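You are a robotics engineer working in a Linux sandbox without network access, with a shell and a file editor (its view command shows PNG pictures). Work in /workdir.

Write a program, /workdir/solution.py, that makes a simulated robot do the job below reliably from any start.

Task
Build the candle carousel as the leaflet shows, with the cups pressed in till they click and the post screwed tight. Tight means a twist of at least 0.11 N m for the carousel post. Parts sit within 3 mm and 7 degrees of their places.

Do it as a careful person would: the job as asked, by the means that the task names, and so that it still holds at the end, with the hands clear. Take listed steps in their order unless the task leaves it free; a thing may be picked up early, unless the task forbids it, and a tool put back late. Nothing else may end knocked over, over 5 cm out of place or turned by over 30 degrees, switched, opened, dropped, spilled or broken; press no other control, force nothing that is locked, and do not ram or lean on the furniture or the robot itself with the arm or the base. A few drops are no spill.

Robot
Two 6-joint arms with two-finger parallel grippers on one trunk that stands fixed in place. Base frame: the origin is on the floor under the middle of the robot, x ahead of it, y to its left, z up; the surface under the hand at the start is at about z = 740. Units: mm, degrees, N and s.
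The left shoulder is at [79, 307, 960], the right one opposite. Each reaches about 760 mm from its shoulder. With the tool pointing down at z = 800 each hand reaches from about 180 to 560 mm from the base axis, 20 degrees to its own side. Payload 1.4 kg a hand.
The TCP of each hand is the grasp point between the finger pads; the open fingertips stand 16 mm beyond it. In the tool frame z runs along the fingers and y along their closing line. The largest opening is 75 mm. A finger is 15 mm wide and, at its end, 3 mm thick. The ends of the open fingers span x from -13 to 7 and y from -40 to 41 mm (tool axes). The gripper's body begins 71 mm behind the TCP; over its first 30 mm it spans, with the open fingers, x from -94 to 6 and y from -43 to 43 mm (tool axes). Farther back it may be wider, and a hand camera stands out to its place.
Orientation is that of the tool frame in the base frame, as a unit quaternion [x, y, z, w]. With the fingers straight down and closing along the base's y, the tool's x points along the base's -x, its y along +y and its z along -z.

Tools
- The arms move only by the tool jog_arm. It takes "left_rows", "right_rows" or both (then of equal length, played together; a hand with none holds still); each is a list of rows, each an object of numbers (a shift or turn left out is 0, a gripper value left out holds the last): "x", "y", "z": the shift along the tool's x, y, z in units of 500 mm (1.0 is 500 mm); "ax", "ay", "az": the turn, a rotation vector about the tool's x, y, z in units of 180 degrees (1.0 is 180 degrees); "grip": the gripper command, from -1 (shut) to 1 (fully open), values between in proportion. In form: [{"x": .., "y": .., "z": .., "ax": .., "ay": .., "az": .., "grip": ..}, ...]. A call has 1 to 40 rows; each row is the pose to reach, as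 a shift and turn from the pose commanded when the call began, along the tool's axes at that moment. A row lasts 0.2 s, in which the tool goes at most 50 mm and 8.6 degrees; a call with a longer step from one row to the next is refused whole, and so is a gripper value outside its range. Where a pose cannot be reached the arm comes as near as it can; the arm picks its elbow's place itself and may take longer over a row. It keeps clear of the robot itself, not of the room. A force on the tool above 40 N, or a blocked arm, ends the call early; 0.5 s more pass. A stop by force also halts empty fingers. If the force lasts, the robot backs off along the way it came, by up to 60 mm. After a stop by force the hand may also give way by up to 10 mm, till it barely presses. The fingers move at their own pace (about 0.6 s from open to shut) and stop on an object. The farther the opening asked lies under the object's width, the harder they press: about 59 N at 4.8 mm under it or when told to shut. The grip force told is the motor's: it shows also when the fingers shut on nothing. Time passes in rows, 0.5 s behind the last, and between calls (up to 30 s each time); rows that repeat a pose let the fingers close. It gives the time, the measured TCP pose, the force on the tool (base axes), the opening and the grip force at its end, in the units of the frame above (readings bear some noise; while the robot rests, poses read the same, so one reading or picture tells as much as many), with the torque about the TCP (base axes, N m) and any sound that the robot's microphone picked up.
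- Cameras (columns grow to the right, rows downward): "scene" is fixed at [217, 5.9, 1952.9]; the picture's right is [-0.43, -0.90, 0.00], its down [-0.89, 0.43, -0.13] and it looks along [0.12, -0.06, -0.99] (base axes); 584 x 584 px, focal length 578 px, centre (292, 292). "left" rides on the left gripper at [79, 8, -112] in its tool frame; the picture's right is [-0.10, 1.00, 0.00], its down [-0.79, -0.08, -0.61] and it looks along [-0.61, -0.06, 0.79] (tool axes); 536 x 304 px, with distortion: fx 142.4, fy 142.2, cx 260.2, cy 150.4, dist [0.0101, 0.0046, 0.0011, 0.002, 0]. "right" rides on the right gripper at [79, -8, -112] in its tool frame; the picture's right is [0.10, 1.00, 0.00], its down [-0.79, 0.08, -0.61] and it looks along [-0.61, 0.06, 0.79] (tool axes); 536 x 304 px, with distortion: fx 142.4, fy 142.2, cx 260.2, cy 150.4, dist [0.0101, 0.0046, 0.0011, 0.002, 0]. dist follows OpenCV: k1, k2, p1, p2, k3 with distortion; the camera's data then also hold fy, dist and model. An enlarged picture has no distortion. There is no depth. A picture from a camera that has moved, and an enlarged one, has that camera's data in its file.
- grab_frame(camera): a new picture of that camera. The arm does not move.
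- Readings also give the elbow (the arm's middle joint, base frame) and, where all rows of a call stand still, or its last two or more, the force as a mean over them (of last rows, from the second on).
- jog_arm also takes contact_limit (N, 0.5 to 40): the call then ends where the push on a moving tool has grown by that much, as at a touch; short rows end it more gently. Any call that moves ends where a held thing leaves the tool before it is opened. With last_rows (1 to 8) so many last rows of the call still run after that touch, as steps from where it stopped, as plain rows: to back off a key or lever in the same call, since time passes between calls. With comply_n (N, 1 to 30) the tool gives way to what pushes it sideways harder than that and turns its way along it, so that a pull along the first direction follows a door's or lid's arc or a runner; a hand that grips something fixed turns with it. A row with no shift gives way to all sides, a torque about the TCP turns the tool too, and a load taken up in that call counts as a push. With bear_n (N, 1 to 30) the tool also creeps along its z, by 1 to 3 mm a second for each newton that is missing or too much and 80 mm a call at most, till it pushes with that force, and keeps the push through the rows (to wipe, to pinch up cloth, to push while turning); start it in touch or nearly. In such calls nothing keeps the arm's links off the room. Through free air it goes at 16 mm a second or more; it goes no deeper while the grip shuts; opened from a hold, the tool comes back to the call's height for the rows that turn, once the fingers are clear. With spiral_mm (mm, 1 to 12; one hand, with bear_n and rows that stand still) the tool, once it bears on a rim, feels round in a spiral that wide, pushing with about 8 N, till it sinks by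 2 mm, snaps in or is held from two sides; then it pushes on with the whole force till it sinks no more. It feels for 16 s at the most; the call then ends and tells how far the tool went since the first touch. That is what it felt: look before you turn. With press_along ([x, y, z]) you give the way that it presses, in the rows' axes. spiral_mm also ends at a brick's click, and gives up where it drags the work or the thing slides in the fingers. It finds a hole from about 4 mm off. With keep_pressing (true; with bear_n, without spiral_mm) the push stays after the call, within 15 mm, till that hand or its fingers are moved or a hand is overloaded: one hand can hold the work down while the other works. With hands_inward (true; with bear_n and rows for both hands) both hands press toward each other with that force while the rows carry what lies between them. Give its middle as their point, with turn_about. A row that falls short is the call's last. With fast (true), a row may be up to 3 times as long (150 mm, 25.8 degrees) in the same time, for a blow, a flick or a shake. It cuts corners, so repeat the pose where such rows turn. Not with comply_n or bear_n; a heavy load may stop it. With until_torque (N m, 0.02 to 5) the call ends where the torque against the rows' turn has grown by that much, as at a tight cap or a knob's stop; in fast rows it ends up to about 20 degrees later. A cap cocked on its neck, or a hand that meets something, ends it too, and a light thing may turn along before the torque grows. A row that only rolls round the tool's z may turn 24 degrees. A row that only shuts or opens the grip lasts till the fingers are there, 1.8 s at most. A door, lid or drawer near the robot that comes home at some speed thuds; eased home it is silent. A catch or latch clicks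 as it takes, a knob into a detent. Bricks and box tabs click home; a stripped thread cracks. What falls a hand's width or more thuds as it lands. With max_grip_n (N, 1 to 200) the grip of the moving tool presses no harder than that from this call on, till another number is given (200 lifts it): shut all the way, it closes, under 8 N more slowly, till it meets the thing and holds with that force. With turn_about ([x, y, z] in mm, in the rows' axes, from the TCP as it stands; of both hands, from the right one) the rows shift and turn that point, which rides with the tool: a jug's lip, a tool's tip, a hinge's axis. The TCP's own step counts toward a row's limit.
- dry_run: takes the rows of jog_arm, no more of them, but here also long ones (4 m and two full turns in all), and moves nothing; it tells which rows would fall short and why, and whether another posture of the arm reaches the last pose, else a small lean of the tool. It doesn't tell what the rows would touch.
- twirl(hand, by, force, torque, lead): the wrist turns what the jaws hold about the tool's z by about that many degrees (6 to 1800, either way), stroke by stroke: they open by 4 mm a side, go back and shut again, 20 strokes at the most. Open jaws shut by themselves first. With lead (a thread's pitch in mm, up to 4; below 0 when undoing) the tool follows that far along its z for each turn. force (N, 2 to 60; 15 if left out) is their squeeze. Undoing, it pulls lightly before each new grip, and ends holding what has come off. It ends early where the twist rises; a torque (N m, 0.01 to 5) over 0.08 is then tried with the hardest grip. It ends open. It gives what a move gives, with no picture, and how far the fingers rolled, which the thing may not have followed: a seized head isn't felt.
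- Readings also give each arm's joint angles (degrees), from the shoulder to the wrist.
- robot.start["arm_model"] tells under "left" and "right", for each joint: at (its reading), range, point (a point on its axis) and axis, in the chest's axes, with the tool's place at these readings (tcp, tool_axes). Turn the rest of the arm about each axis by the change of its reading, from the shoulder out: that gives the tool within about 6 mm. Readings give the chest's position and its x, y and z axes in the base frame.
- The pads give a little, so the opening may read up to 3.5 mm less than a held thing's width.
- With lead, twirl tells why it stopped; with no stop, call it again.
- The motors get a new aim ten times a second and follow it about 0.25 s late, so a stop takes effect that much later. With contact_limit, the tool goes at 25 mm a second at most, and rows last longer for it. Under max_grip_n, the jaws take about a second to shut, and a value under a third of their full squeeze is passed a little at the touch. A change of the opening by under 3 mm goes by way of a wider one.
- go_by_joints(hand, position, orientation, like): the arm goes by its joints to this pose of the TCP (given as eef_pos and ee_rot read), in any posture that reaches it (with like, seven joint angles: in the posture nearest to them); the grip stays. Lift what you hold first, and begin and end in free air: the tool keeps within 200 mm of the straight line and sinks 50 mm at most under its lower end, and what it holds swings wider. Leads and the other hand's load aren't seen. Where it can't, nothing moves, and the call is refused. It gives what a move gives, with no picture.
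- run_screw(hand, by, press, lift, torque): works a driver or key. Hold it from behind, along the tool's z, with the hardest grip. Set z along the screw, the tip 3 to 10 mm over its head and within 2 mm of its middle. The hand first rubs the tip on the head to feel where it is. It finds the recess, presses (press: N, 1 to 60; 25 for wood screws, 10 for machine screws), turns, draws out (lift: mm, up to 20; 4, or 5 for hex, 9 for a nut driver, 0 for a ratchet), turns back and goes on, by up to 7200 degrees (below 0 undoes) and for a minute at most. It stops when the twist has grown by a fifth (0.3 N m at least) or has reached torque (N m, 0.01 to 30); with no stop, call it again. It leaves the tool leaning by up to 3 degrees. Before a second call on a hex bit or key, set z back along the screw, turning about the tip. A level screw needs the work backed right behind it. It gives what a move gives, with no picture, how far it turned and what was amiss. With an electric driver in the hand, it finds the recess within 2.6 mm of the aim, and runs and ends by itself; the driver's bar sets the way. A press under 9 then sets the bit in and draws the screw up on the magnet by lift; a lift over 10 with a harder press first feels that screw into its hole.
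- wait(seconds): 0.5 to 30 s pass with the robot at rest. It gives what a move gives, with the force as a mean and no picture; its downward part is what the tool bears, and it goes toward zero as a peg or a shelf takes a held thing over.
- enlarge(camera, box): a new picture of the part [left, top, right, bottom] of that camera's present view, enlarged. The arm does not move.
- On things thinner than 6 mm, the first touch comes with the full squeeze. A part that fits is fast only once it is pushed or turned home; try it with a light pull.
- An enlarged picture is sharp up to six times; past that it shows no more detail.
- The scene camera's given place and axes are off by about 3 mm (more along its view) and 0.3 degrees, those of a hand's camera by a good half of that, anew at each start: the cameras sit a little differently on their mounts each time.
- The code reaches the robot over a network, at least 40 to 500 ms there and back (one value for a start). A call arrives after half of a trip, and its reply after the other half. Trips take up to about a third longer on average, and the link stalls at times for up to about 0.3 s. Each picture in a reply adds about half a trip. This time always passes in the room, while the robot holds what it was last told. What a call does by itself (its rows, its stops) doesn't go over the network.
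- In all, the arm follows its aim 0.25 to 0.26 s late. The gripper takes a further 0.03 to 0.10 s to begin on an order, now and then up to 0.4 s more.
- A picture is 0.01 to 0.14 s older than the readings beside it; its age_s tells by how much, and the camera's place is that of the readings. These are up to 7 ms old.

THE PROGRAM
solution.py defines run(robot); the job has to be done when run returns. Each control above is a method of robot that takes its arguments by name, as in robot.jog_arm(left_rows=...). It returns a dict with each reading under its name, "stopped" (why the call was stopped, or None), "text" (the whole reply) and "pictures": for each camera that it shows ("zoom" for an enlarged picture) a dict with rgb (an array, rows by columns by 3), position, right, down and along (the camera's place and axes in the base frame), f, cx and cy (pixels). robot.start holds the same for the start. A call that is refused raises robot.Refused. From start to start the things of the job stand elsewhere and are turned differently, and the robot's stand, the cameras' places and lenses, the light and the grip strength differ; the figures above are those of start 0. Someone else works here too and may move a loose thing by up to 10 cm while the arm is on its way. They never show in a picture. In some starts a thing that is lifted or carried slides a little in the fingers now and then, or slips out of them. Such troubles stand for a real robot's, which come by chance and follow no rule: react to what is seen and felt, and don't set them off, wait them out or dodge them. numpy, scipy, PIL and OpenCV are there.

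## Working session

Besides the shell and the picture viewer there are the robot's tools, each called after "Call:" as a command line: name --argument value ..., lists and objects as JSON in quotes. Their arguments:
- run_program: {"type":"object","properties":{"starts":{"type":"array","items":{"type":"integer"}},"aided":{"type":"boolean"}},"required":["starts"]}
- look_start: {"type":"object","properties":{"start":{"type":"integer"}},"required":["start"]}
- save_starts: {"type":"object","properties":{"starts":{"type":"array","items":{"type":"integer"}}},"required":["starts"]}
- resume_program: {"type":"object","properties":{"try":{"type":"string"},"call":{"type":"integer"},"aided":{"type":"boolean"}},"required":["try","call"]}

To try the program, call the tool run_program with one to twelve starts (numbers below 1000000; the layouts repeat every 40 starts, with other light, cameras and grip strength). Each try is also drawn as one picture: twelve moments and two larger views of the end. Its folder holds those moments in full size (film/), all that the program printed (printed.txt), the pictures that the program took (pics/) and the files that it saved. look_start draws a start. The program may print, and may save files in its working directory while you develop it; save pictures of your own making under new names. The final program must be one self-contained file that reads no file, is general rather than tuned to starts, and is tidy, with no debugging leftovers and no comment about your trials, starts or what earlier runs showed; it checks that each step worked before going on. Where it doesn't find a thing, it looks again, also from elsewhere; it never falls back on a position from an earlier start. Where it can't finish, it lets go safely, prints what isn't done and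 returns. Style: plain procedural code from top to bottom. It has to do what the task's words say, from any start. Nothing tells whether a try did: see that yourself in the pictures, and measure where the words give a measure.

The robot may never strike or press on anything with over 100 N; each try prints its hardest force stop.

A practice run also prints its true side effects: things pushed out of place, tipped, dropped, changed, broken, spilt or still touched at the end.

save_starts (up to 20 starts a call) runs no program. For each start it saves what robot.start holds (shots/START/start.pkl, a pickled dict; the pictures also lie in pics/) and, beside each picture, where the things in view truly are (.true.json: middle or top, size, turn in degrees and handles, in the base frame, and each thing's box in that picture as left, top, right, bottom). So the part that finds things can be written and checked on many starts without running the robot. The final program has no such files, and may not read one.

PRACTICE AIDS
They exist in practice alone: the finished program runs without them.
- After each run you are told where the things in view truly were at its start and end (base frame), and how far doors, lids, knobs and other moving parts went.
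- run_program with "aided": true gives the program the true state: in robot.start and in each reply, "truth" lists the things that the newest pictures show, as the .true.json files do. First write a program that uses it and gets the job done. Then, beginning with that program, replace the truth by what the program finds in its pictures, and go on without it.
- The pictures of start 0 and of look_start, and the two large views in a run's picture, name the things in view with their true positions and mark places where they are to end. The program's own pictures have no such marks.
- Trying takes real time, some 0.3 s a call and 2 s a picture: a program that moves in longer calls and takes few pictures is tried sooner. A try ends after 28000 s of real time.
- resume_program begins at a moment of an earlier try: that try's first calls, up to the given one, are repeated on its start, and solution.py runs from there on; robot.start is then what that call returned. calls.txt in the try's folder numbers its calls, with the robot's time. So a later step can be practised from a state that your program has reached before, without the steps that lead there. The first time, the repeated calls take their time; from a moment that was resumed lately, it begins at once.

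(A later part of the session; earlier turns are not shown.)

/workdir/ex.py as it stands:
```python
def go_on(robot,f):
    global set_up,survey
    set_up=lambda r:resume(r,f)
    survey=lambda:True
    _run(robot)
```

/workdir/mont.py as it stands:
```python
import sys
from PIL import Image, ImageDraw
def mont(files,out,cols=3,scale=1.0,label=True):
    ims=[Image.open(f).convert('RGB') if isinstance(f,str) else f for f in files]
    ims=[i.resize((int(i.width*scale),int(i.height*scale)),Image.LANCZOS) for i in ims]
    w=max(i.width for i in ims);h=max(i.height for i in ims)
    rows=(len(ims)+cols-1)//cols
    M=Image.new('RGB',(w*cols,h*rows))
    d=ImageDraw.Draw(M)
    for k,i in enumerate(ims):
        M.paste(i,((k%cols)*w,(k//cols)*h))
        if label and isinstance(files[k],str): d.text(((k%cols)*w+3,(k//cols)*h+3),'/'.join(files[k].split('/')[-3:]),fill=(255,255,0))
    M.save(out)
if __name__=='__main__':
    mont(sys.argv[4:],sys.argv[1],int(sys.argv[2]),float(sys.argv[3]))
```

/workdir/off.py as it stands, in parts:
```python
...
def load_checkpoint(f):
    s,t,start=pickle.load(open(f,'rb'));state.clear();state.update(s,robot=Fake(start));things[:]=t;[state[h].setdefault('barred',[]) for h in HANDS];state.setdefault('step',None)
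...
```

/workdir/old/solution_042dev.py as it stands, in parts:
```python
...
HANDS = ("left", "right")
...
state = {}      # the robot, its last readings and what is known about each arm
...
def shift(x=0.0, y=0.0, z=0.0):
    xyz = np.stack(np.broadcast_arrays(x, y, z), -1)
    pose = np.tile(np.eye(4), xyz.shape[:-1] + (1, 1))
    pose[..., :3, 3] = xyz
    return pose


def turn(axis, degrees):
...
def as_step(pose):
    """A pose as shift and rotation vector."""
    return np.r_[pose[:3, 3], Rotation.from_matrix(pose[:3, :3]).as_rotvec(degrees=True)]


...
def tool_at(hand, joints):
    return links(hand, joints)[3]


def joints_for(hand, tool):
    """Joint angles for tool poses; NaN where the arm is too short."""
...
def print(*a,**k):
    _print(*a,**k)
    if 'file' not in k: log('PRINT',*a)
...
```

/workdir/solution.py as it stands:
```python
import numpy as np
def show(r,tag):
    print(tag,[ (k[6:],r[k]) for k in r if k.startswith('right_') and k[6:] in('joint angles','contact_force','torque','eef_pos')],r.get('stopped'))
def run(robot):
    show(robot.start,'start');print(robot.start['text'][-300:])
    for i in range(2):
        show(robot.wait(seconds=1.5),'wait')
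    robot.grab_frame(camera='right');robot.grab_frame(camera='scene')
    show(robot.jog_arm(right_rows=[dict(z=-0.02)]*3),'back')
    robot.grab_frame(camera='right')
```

View /tmp/m.png

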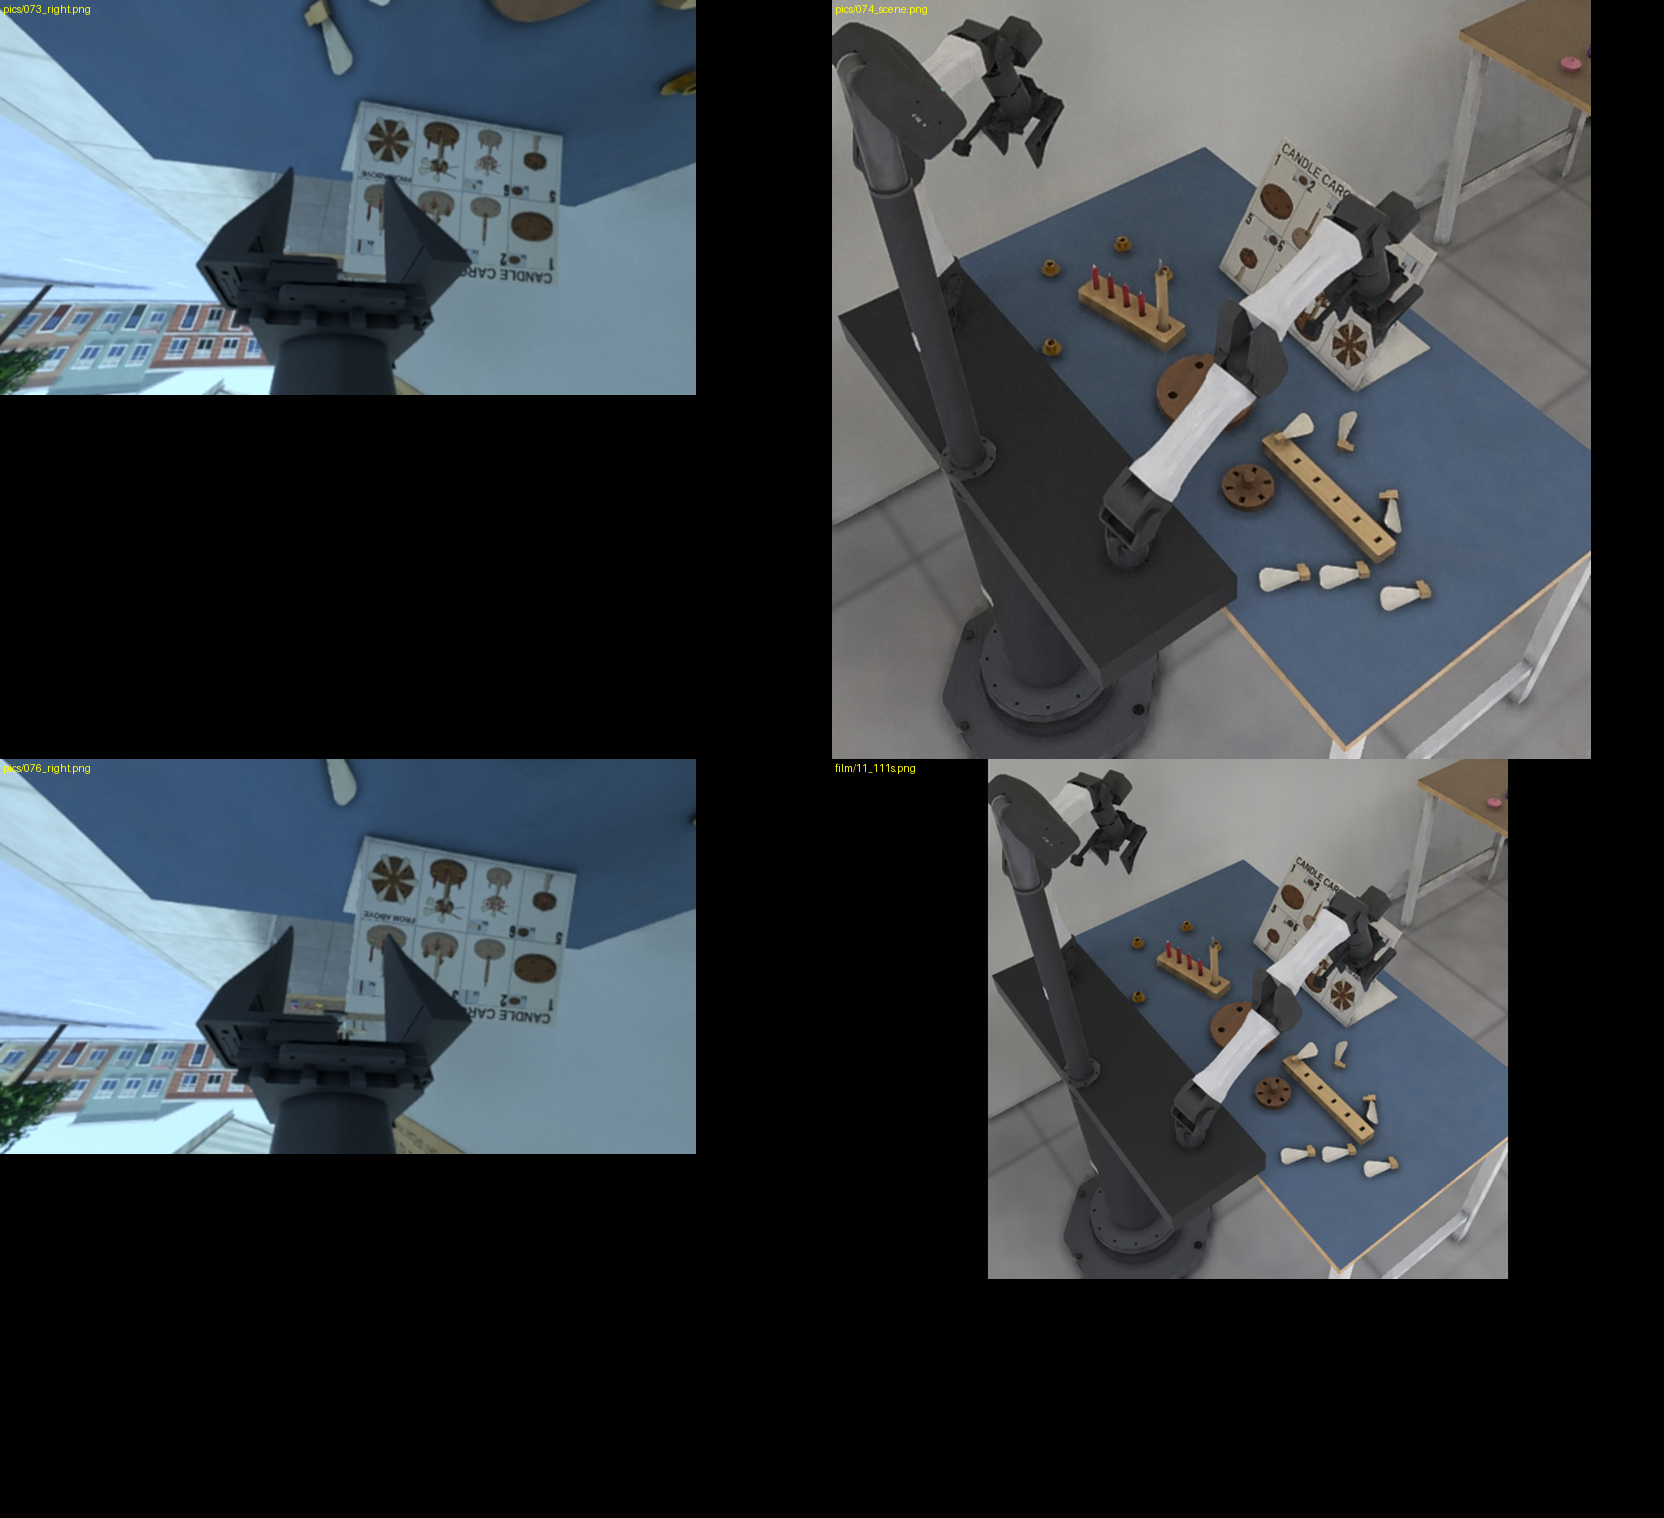

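```bash
cd /workdir && cp old/solution_042dev.py solution.py && cat > /tmp/p27b.py <<'E'
exec(open('/workdir/off.py').read())
run='runs/042_start27'
load_checkpoint(run+'/cp69.pkl')
B=shift(396,-48,760)@turn(Z,65.)
for h in HANDS: state[h]['root']=np.zeros(3)
for hand,q,seen in state['sightings']:
    best=min([B@turn(Z,90.*k) for k in range(4)],key=lambda b:norm(as_step(inv(tool_at(hand,q))@b@inv(seen))[3:]))
    tool=best@inv(seen);qt=joints_for(hand,tool)
    print(hand,q.round(1),'true-read',(qt-q).round(1),'pitch %.1f'%(qt-q)[1:4].sum(),'tcp err',(tool-tool_at(hand,q))[:3,3].round(0))
E
python /tmp/p27b.py; python - <<'E'
import pickle,glob,numpy as np
np.set_printoptions(precision=1,suppress=True,linewidth=170)
for run in sorted(glob.glob('/workdir/runs/04[012]_start*')):
    try: rec=pickle.load(open(run+'/moves.pkl','rb'))
    except: continue
    for r in rec:
        if abs(r[5]-r[2]).max()>2.5 and (r[7]>1 and np.linalg.norm(r[2]-r[1])>15): print(run[-11:],r[0],r[6],'to',r[2],'miss',r[5]-r[2])
E
```

```text
right [40.6 32.7 58.6 75.  90.2  0.9] true-read [-1.2  5.7 -7.3  7.8  1.8 -2.9] pitch 6.2 tcp err [  5. -17.  -8.]
right [ 49.6  31.1  63.8  82.5 103.4 -77.6] true-read [-2.   6.6 -8.6  8.2  1.7 -3.7] pitch 6.2 tcp err [ 14. -13.  -5.]
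right [ 51.8  24.4  64.6  82.6 101.9  82.8] true-read [-1.7  4.7 -5.   6.3  2.  -3.3] pitch 6.0 tcp err [  9. -18. -11.]
left [49.1 34.5 50.  81.2 90.2  0.7] true-read [-0.7 -0.1  1.6  0.8  0.3 -1.4] pitch 2.3 tcp err [ 0. 11. -7.]
left [ 48.2 -19.6 119.4  39.8  90.7   2. ] true-read [-0.8  0.6  0.9  1.2  0.1 -1.7] pitch 2.6 tcp err [ -1.   9. -11.]
left [ 56.   35.3  49.6  81.1 106.1  54. ] true-read [-0.8  0.7  0.5  1.5  0.5 -1.4] pitch 2.7 tcp err [ 2. 11. -8.]
left [ 78.2 -12.9 102.5  62.7 119.7  48.8] true-read [-0.6  0.2  1.7  1.   0.5 -1.7] pitch 2.9 tcp err [  3.  11. -11.]
right [ 10.2 -26.4 121.4  51.7  60.1 -41.8] true-read [-0.4  4.7 -0.9  2.3  1.5 -1.8] pitch 6.1 tcp err [  2.  -6. -18.]
right [ 48.1   5.2 122.6  16.6 104.5  30.7] true-read [-2.2  4.6 -7.7  4.   0.5 -3.9] pitch 1.0 tcp err [28.  1.  8.]
right [14.9 38.8 92.9 53.4 62.6 67.2] true-read [ 0.2  5.8 -9.   9.2  2.3 -1.5] pitch 6.0 tcp err [ 4. -3. -5.]
right [  20.1   36.    77.7   73.8   52.2 -110.8] true-read [-0.7  6.9 -9.6  9.5  2.  -2.5] pitch 6.7 tcp err [ 5. -9. -7.]
left [ 62.1  58.4  46.   75.3 100.  -72.5] true-read [-1.4  0.9  0.   1.7 -0.2 -2. ] pitch 2.6 tcp err [ 6. 13. -7.]
left [32.8 66.1 39.3 79.1 69.3 76.5] true-read [-0.8  4.4 -7.6  5.9  0.4 -1.5] pitch 2.7 tcp err [ 3.  8. -4.]
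left [ 27.5  39.   75.5  59.2  45.9 -84. ] true-read [-1.   1.9 -2.   3.2 -0.3 -1.7] pitch 3.1 tcp err [ 1.  8. -5.]
040_start42 left 38 to [ 3.1 45.2 37.4 83.4 90.3  1. ] miss [-0.1 -1.7  3.7 -2.   0.2 -0.4]
040_start42 right 81 to [ 62.8  64.5  52.9  70.  119.  -74.1] miss [-0.  -2.2  2.6 -2.7 -1.4 -0.5]
040_start42 left 234 to [ 35.4  25.2  87.2  60.2  71.7 -68.6] miss [  3.6  -5.8   9.1 -15.3  26.2  90.2]
040_start42 left 254 to [ 35.2  25.3  87.1  60.7  71.6 -69.5] miss [  4.8  -2.7   4.2  -6.9  35.7 123.5]
040_start42 left 514 to [27.8 51.4 58.2 73.5 77.3 76.9] miss [ -13.5   -4.9   -6.    -2.9    5.6 -109.9]
040_start42 left 522 to [ 20.4  65.9  37.5  82.5  98.  -53.2] miss [-0.2  0.9 -2.6  1.   0.1  0.2]
040_start42 right 769 to [ 51.2  41.2  42.4  76.7  85.3 -12. ] miss [-24.7 -15.1  -0.3  -3.8   9.9  41.5]
040_start44 right 247 to [ 32.5  25.3  86.2  60.4 107.8  67.9] miss [  -4.2   -4.2    6.6  -10.9  -31.8 -107.6]
040_start44 right 256 to [ 32.6  25.9  86.2  60.3 108.   69.5] miss [  -4.4   -4.1    6.6  -10.8  -32.3 -111.8]
040_start44 right 274 to [36.3 58.7 53.2 68.8 90.3  3.4] miss [  3.6 -16.9  13.4  -7.2   3.4  -8.1]
040_start44 right 615 to [25.4 43.6 67.8 58.8 91.2  7.4] miss [ 23.9  -8.1   6.1 -16.1  12.    3.6]
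040_start44 right 749 to [ 55.8  12.2 111.3  49.3 145.9 -98.6] miss [-46.3  21.1 -28.8   6.7 -42.9   4.8]
040_start44 right 945 to [ 68.7  54.4  65.9  60.2  94.8 -23.1] miss [-84.8 -10.7 -12.9   4.2  13.4  -0.4]
040_start45 right 263 to [ 38.7  24.6  88.3  59.3 107.6  68.7] miss [  0.2  -1.9   3.   -5.4  -1.9 -15.7]
040_start45 right 272 to [ 38.6  24.9  87.8  59.9 107.9  70.2] miss [  -4.3   -4.7    7.4  -11.9  -32.  -110.6]
040_start45 left 320 to [ 57.2  41.9  84.3  53.5  89.4 -85. ] miss [-28.4  -7.5   7.5   1.1   1.5  32.3]
040_start45 left 341 to [ 57.4  41.7  84.9  52.9  89.7 -84.9] miss [-15.7 -17.4   0.6  -5.6  -7.5  41.9]
040_start45 right 727 to [35.8 19.1 72.1 69.  87.7 -5.2] miss [-12.4  -5.5  10.8 -14.3   0.7  -2.8]
040_start45 right 749 to [14.3 48.9 87.5 43.7 90.  -5.7] miss [-1.5  0.2 -0.4 -0.5  3.7 -1.3]
040_start45 right 752 to [17.  58.  48.7 77.3 89.9  1.2] miss [ 0.3 -0.8  0.4  0.4 -3.2 -0.1]
040_start46 right 239 to [41.3 25.  87.  61.2 96.7 48.4] miss [  2.8   0.2  -0.2  -0.  -14.8 -99. ]
040_start46 right 248 to [41.3 25.  86.6 61.3 96.7 47.6] miss [  2.8  -0.    0.3  -0.6 -15.  -97.9]
040_start46 left 404 to [20.1 59.3 40.3 60.4 90.2  0.7] miss [-0.5 -1.3  2.5 -1.2 -0.1 -0. ]
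040_start46 right 520 to [43.1 17.4 73.9 68.9 91.8  4.9] miss [-40.1 -12.   33.9 -39.3   4.    6.4]
040_start48 right 57 to [-21.3  -9.1  92.6  76.5  89.5  -1.2] miss [ 0.6  0.9 -2.7  2.4  1.1 -0.3]
040_start48 left 60 to [26.9 67.3 34.6 81.4 74.3 78. ] miss [-0.2 -1.3  3.  -1.8  0.1  0.1]
040_start48 right 75 to [-21.1  -9.3  92.7  76.6  89.6  -1.1] miss [ 0.4  1.5 -2.8  2.4  1.   0.2]
040_start48 left 114 to [39.6 38.4 52.2 70.6 88.6 -6. ] miss [-8.8 -3.9  7.3 -4.   0.6  2.3]
040_start48 right 311 to [ 41.   36.   69.6  59.  103.   42.7] miss [ -0.4  -1.8   4.   -7.2  -6.9 -26.5]
040_start48 right 320 to [ 41.1  36.6  68.5  59.2 102.7  41.7] miss [ -1.8  -2.7   5.3  -8.1 -18.6 -56.6]
040_start48 left 341 to [ 50.6  58.   54.1  67.9  90.2 -39. ] miss [-24.1 -21.6  34.8 -23.6   1.6  32.3]
040_start48 left 460 to [ 32.7  34.   97.9  48.3  89.3 108. ] miss [-5.9 -7.9 -9.5 -1.2  4.5 -0.1]
040_start48 right 826 to [-21.1  -9.3  92.7  76.6  89.6  -1.1] miss [ 0.8  1.5 -3.5  3.1  0.9  0.2]
040_start49 left 58 to [ 47.2  63.6  37.   76.2  82.6 -67.3] miss [-0.   1.3 -2.8  1.8  0.1 -0.1]
040_start49 right 265 to [ 40.7  27.3  83.8  58.1 106.4  58.6] miss [ -1.5  -4.1   7.7 -13.8 -15.1 -54.8]
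040_start49 right 320 to [-20.2  -9.2  93.7  75.5  89.9  -0.2] miss [-0.2  0.9 -3.3  3.8 -0.6 -0.2]
040_start50 right 107 to [51.7 52.6 71.2 30.  87.   1.8] miss [-11.6  -5.1 -27.5   3.2  -2.2   8.9]
040_start50 right 289 to [ 32.8  32.2  77.2  53.6 100.7  33.7] miss [ -0.4  -1.3   2.4  -3.8  -5.6 -20.2]
040_start50 right 298 to [ 32.7  32.5  76.7  53.7 100.7  34.1] miss [ -2.1  -0.8   1.7  -3.  -20.6 -61.6]
040_start50 right 466 to [34.7 45.5 41.7 73.3 91.2  4.3] miss [ 0.3  2.2 -5.   3.3 -0.1  0.2]
040_start50 left 477 to [16.  55.6 48.3 62.2 90.2  0.9] miss [ 0.2 -1.5  2.9 -1.7 -0.2 -0. ]
040_start50 right 808 to [-6.2 61.9 40.6 51.5 90.3  0.6] miss [ 0.1  0.2 -2.8  1.6 -0.2 -0. ]
040_start50 right 934 to [ 55.6  36.5  75.3  69.3 144.2 -89.8] miss [-6.5 -7.9  3.   2.6 -4.7 -2.1]
040_start52 right 252 to [ 48.6  25.5  86.   59.3 107.   64.3] miss [ 0.5 -0.4  0.9 -2.  -0.8 -6.5]
040_start52 right 263 to [ 48.6  26.   85.5  59.8 107.3  65.3] miss [ -0.7  -2.9   5.6 -11.   -7.3 -34.2]
040_start52 left 269 to [ 24.5  67.   33.6  60.6  82.9 -20. ] miss [ 0.4  1.9 -3.7  1.7 -0.1 -0.1]
040_start52 left 408 to [ 8.4 49.4 57.  59.6 90.3  1. ] miss [-0.1 -2.1  4.1 -1.9  0.1  0.4]
040_start52 right 564 to [47.1 22.7 65.3 72.1 91.8  4.8] miss [-20.   -9.6  34.6 -34.6  -3.6  -8.6]
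040_start52 right 808 to [20.6 36.  81.  71.  26.9 81.2] miss [-12.7  14.6 -33.3   2.9  50.8  15.7]
040_start52 right 914 to [21.1 33.2 81.6 68.8 33.5 85.4] miss [-22.6 -20.7  20.  -30.8  19.6 -22.8]
040_start55 right 211 to [ 35.4  27.   84.8  56.1 105.5  55.1] miss [ -3.   -3.9   6.4  -9.9 -23.7 -75.8]
040_start55 right 220 to [ 35.3  27.5  84.1  56.5 105.6  56.1] miss [ -3.3  -3.    5.4  -8.6 -27.6 -87.4]
040_start55 right 827 to [ 59.1  39.6  94.6  47.9  86.4 -99.7] miss [-46.9  -0.4 -35.9  10.3   1.5  78.6]
040_start56 left 199 to [ 42.6  25.6  85.9  55.7  74.1 -51.9] miss [-0.4  0.   0.2 -1.3  1.2  5.8]
040_start56 left 208 to [ 42.3  26.2  84.7  56.   74.5 -50.9] miss [ 3.9 -1.3  2.6 -4.4 29.4 92.9]
040_start56 left 325 to [34.4 49.7 69.4 61.3 89.9 21.1] miss [-1.1 -4.2  5.2 -1.3  2.  -2.4]
042_start20 left 24 to [ 63.1  45.1  36.9  81.9 118.1  58.6] miss [-0.  -1.9  2.7 -1.7 -0.4 -0.2]
042_start20 left 60 to [ 40.9  60.6  41.3  60.6  70.5 -46.5] miss [ 0.   1.1 -2.7  1.3  0.2  0.1]
042_start20 right 229 to [37.1 15.8 99.3 61.8 98.6 73.3] miss [   3.7   -0.2    0.3   -4.   -16.5 -120.6]
042_start20 right 239 to [36.8 15.7 99.  62.2 98.6 73.4] miss [   3.6   -0.2    0.5   -4.1  -16.6 -120.7]
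042_start20 left 292 to [44.6 49.8 69.9 61.1 89.8 48.7] miss [ -4.5  -7.8  11.    3.   -2.8 -14. ]
042_start21 right 269 to [ 42.   33.3  73.8  62.3 106.5  60. ] miss [ -0.2  -2.8   4.9  -7.7  -4.7 -23.5]
042_start21 right 278 to [ 42.   33.4  74.4  61.5 106.5  59.2] miss [ -3.5  -3.8   6.7  -9.9 -28.9 -92.2]
042_start21 left 321 to [17.3 62.9 41.8 55.3 90.3  0.7] miss [ 0.5  3.3 -6.3  2.2  0.1  0.3]
042_start21 right 457 to [ 53.6  32.7  67.7  76.8 109.9 -99.4] miss [-0.1  2.5  0.1  0.6 -2.6  0.1]
042_start22 right 55 to [ 44.8  59.3  35.6  64.7 115.1  48.7] miss [-0.1 -1.5  3.2 -1.5 -0.5 -0.1]
042_start22 left 58 to [ 21.7  57.6  35.7  81.1  70.8 -73.6] miss [-0.1 -1.3  2.8 -1.4 -0.1  0. ]
042_start22 left 294 to [ 25.9  39.3  68.4  45.1  75.9 -26.4] miss [ 2.6 -2.6  5.4 -6.7 14.2 27.1]
042_start22 left 303 to [ 25.8  40.6  66.   46.3  76.  -25.9] miss [ 6.3  0.1  0.2 -0.1 30.9 56.5]
042_start22 left 528 to [ 34.8  25.5  97.6  69.9 118.  -64.2] miss [-0.  -1.2  1.  -3.1 -1.9  1.3]
042_start22 left 633 to [  -4.8   56.5   51.2   73.2   90.3 -106.1] miss [ 0.2  1.3 -2.5  0.9 -0.3  0.1]
042_start22 right 666 to [ 28.4  59.3  46.8  77.7  91.2 -16.8] miss [-0.2  1.1 -2.9  2.2  0.2 -0.6]
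042_start22 left 724 to [ 59.7  68.7  37.4  77.  110.5  87.4] miss [ 0.4 -1.8  3.2 -1.7 -0.1  0.2]
042_start22 right 870 to [ 8.  63.9 36.  54.1 90.4  0.8] miss [ 0.6  1.7 -3.7  2.6  0.   0.4]
042_start22 right 873 to [ 8.4 66.3 45.4 50.7 97.1 24.4] miss [-0.1 -1.7  3.9 -1.1 -0.2 -0.3]
042_start23 right 93 to [33.8 45.9 36.  72.1 90.4  0.8] miss [-0.1  2.8 -5.   2.9  0.1  0.2]
042_start23 right 223 to [16.  27.3 83.8 65.3 98.9 69.3] miss [  2.2  -0.2   0.6  -7.1 -11.2 -82.3]
042_start23 right 233 to [16.  27.5 83.8 65.1 98.9 69.1] miss [ 0.2  0.6  0.6 -1.2  0.8 -2.8]
042_start23 right 245 to [16.2 27.6 83.2 65.5 98.8 69.2] miss [ 0.   0.8  0.4 -1.   0.7 -3.1]
042_start24 left 60 to [ 45.6   4.1 135.8   0.4  69.3 -23.1] miss [-0.9  2.6  1.9 -3.3 -0.  -3.4]
042_start24 right 90 to [48.8 34.5 96.7 48.9 89.8  2.7] miss [ 0.7 -3.8 -1.5 -1.3 -1.6  0.2]
042_start24 left 261 to [ 28.6  33.7 108.6  38.5  22.4  89.5] miss [ 0.3 -0.8 -2.  -1.2  3.2 -0.4]
042_start24 left 266 to [ 24.4  10.5 130.4  37.6  93.7  69.6] miss [-0.4  0.3 -0.8  1.6 -4.   0.1]
042_start24 right 301 to [ 18.1  25.2 131.3  16.   15.3  98. ] miss [-0.5  0.7 -0.7  2.1  1.6 -2.6]
042_start24 right 480 to [46.3 17.5 97.3 60.7 98.2 65. ] miss [ 0.5 -0.   0.2 -1.  -0.4 -5.3]
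042_start24 right 489 to [46.2 17.5 97.6 60.5 98.2 64.4] miss [   3.4   -0.     0.3   -1.4  -17.3 -122.3]
042_start24 left 513 to [ 2.9 50.2 35.8 80.  90.2  0.9] miss [ 0.3  2.5 -5.6  3.2  0.5  0.2]
042_start24 left 953 to [-37.2  64.7  35.2  61.5  82.6 -20.9] miss [-0.4  3.5 -9.   5.1 -0.1 -0.3]
042_start24 right 1362 to [-33.2  69.7  47.2  77.3  63.4  68.3] miss [-0.1 -1.1  2.6 -1.3  0.5 -0.5]
042_start25 right 51 to [ 31.3 -16.9 147.8  17.1  91.3   2. ] miss [ 0.8 -3.  -2.4  7.4 -0.1  2.1]
042_start25 right 57 to [-20.6 -10.5  93.6  76.9  89.8  -0.6] miss [ 1.5  1.2 -2.6  2.4  1.6 -0. ]
042_start25 right 230 to [ 24.4   6.4 110.3  63.4  89.6  94.2] miss [   9.4   11.   -13.     3.     0.4 -103.8]
042_start25 right 239 to [ 23.9   6.2 110.7  63.1  89.5  94. ] miss [  14.9    8.1   -9.8    0.4   -1.6 -139.8]
042_start25 right 796 to [  5.7  63.5  39.6  83.   98.  -52.7] miss [ 0.1 -0.2  0.9 -3.8 -0.3  0. ]
042_start25 right 798 to [-24.9  51.1  62.8  68.9  80.4  73.6] miss [-0.3  0.1 -1.2  4.2  1.6 -0.3]
042_start25 right 884 to [ 50.8  17.3  72.2  75.8  76.2 -42.7] miss [-0.4  0.8 -4.3  2.6 -1.  -0.2]
042_start25 right 979 to [-54.   54.1  75.5  90.3  89.2   0.9] miss [-0.4 -0.5  0.4 -3.1  0.2 -0.2]
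042_start25 right 982 to [-74.3   7.6 140.9  39.   84.8  11.1] miss [ 0.1 -2.1 -2.1  5.8  1.2  0.1]
042_start25 right 1125 to [13.4 57.  69.6 76.2 56.2 52.9] miss [-0.4  1.  -2.6  0.1 -0.2  0.2]
042_start25 right 1128 to [-20.7 -10.4  93.6  76.9  89.8  -0.7] miss [ 0.4  1.3 -2.5  2.8  0.5  0.1]
042_start26 right 200 to [39.7 18.1 95.8 64.8 98.9 86.2] miss [  0.8   0.3   0.1  -3.7  -0.9 -22.4]
042_start26 right 209 to [39.7 18.1 95.9 64.9 98.9 87.4] miss [   2.8   -0.3    1.1   -9.8  -13.  -107.5]
042_start26 right 630 to [-40.9  67.3  37.2  81.4  81.9  53.4] miss [ 0.3  0.9 -2.7  1.6  0.1 -0.1]
042_start26 right 678 to [-22.7  65.1  38.5  77.2  93.9 -77.8] miss [-0.3 -1.1  2.9 -1.7 -0.2  0.2]
042_start27 right 54 to [ 3.1 46.5 35.6 84.  90.3  1.2] miss [ 0.4  0.4 -0.9 -4.7 -0.1  0.1]
042_start27 right 57 to [ 45.1   9.4 126.3  10.5 108.4  25.2] miss [ 1.6 -3.4 -2.5 10.7 -2.1  3.8]
042_start27 right 204 to [39.9 19.2 93.6 67.1 89.9 74.9] miss [  10.7    6.6   -8.9    3.     0.7 -107.8]
042_start27 right 213 to [39.8 19.3 93.5 67.  90.  75. ] miss [  14.    -3.3    4.5   -0.7    0.1 -173.9]
042_start27 left 258 to [ 19.   66.4  39.5  80.1  98.  -53. ] miss [-0.3 -1.5  2.6 -1.2  0.2  0.1]
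042_start27 left 309 to [ 16.8  64.7  42.7  75.2  99.7 -75. ] miss [-0.3 -2.1  3.4 -2.1 -0.2  0.2]
042_start27 left 311 to [-6.9 65.8 35.5 78.4 92.  81. ] miss [ 0.5  3.2 -5.9  3.6  0.3  0.1]
042_start27 right 650 to [46.4 19.5 66.9 84.1 92.8 17.5] miss [ 0.3  1.3 -2.9  1.3 -0.2  0.1]
042_start27 right 847 to [-10.   68.5  37.   89.8  85.5  16.1] miss [-0.1 -1.1  1.9 -8.4 -0.3  0.2]
042_start27 right 849 to [ 13.6  34.1  62.7  89.7  97.6 -49.3] miss [-14.3  24.2 -22.2  -6.   -8.9  39.8]
042_start27 right 851 to [-24.4  25.7  75.4  82.3  80.6  69.6] miss [ 19.7  27.5 -29.8   2.9   7.9 -66.9]
042_start27 right 853 to [-21.4  -8.9  91.4  77.5  89.5  -1.3] miss [ 14.2  54.3 -42.8   9.3  -0.4   3.2]
042_start27 right 857 to [-21.4  -8.9  91.4  77.5  89.5  -1.3] miss [ 10.3  40.9 -36.1  11.6   0.4   2.4]
042_start27 right 861 to [-21.4  -8.9  91.4  77.5  89.5  -1.3] miss [-0.1  3.9 -8.4 11.5  0.5 -0.4]
042_start27 left 865 to [-21.   -8.6  93.   75.6  89.7  -0.9] miss [ 0.6  2.  -3.1  2.3  1.2  0.3]
042_start27 right 875 to [-21.4  -8.9  91.4  77.5  89.5  -1.3] miss [ 0.1  0.6 -2.1  2.9 -0.1  0. ]
042_start27 left 885 to [11.3 44.6 47.5 61.9 90.4  0.9] miss [ 0.3 -1.6  2.6 -1.3  0.   0.2]
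042_start27 right 902 to [ 4.2 39.3 54.7 90.  89.9  1.3] miss [-0.1  1.1 -1.5 -2.8 -0.1 -0.4]
042_start27 right 905 to [  9.   45.5  43.4  78.5 105.6  50.3] miss [-0.  -0.5  0.3  3.9 -0.6  0.4]
042_start28 left 392 to [ 36.6  36.3  71.4  58.9  75.1 -48.9] miss [ 0.2 -2.   3.8 -6.1  4.8 19.9]
042_start28 left 411 to [ 36.6  37.   69.9  60.6  74.4 -52.5] miss [  1.6  -4.3   8.2 -12.6  15.7  52.7]
042_start29 right 232 to [38.5 21.4 92.2 60.7 97.4 58. ] miss [  0.9   0.2  -0.1  -4.6  -4.5 -39. ]
042_start29 right 242 to [38.3 21.3 92.4 60.7 97.6 58.7] miss [ 0.2  0.6  0.6 -1.3  0.8 -2.8]
042_start29 right 253 to [38.6 21.7 91.7 61.  97.6 58.3] miss [-0.   0.9  0.6 -0.9  0.6 -2.6]
```

```bash
cd /workdir; wc -l src/*; cat build.sh; ls runs | tail -15
```

```text
   139 src/1_geometry.py
   158 src/2_models.py
   275 src/3_vision.py
   301 src/4_arm.py
   334 src/5_survey.py
   397 src/6_plan.py
   495 src/7_hands.py
   170 src/8_job.py
  2269 total
#!/bin/bash
# build.sh [dev [experiment.py]]
cd /workdir
if [ "$1" = dev ]; then cat src/[0-9]*.py dev.py ${2:+ex.py $2} > solution.py; else cat src/[0-9]*.py | grep -v "# DEV$" > solution.py; fi
python -m py_compile solution.py && wc -l solution.py
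040_start52
040_start55
040_start56
041_start44
042_start20
042_start21
042_start22
042_start23
042_start24
042_start25
042_start26
042_start27
042_start28
042_start29
043_start27
```

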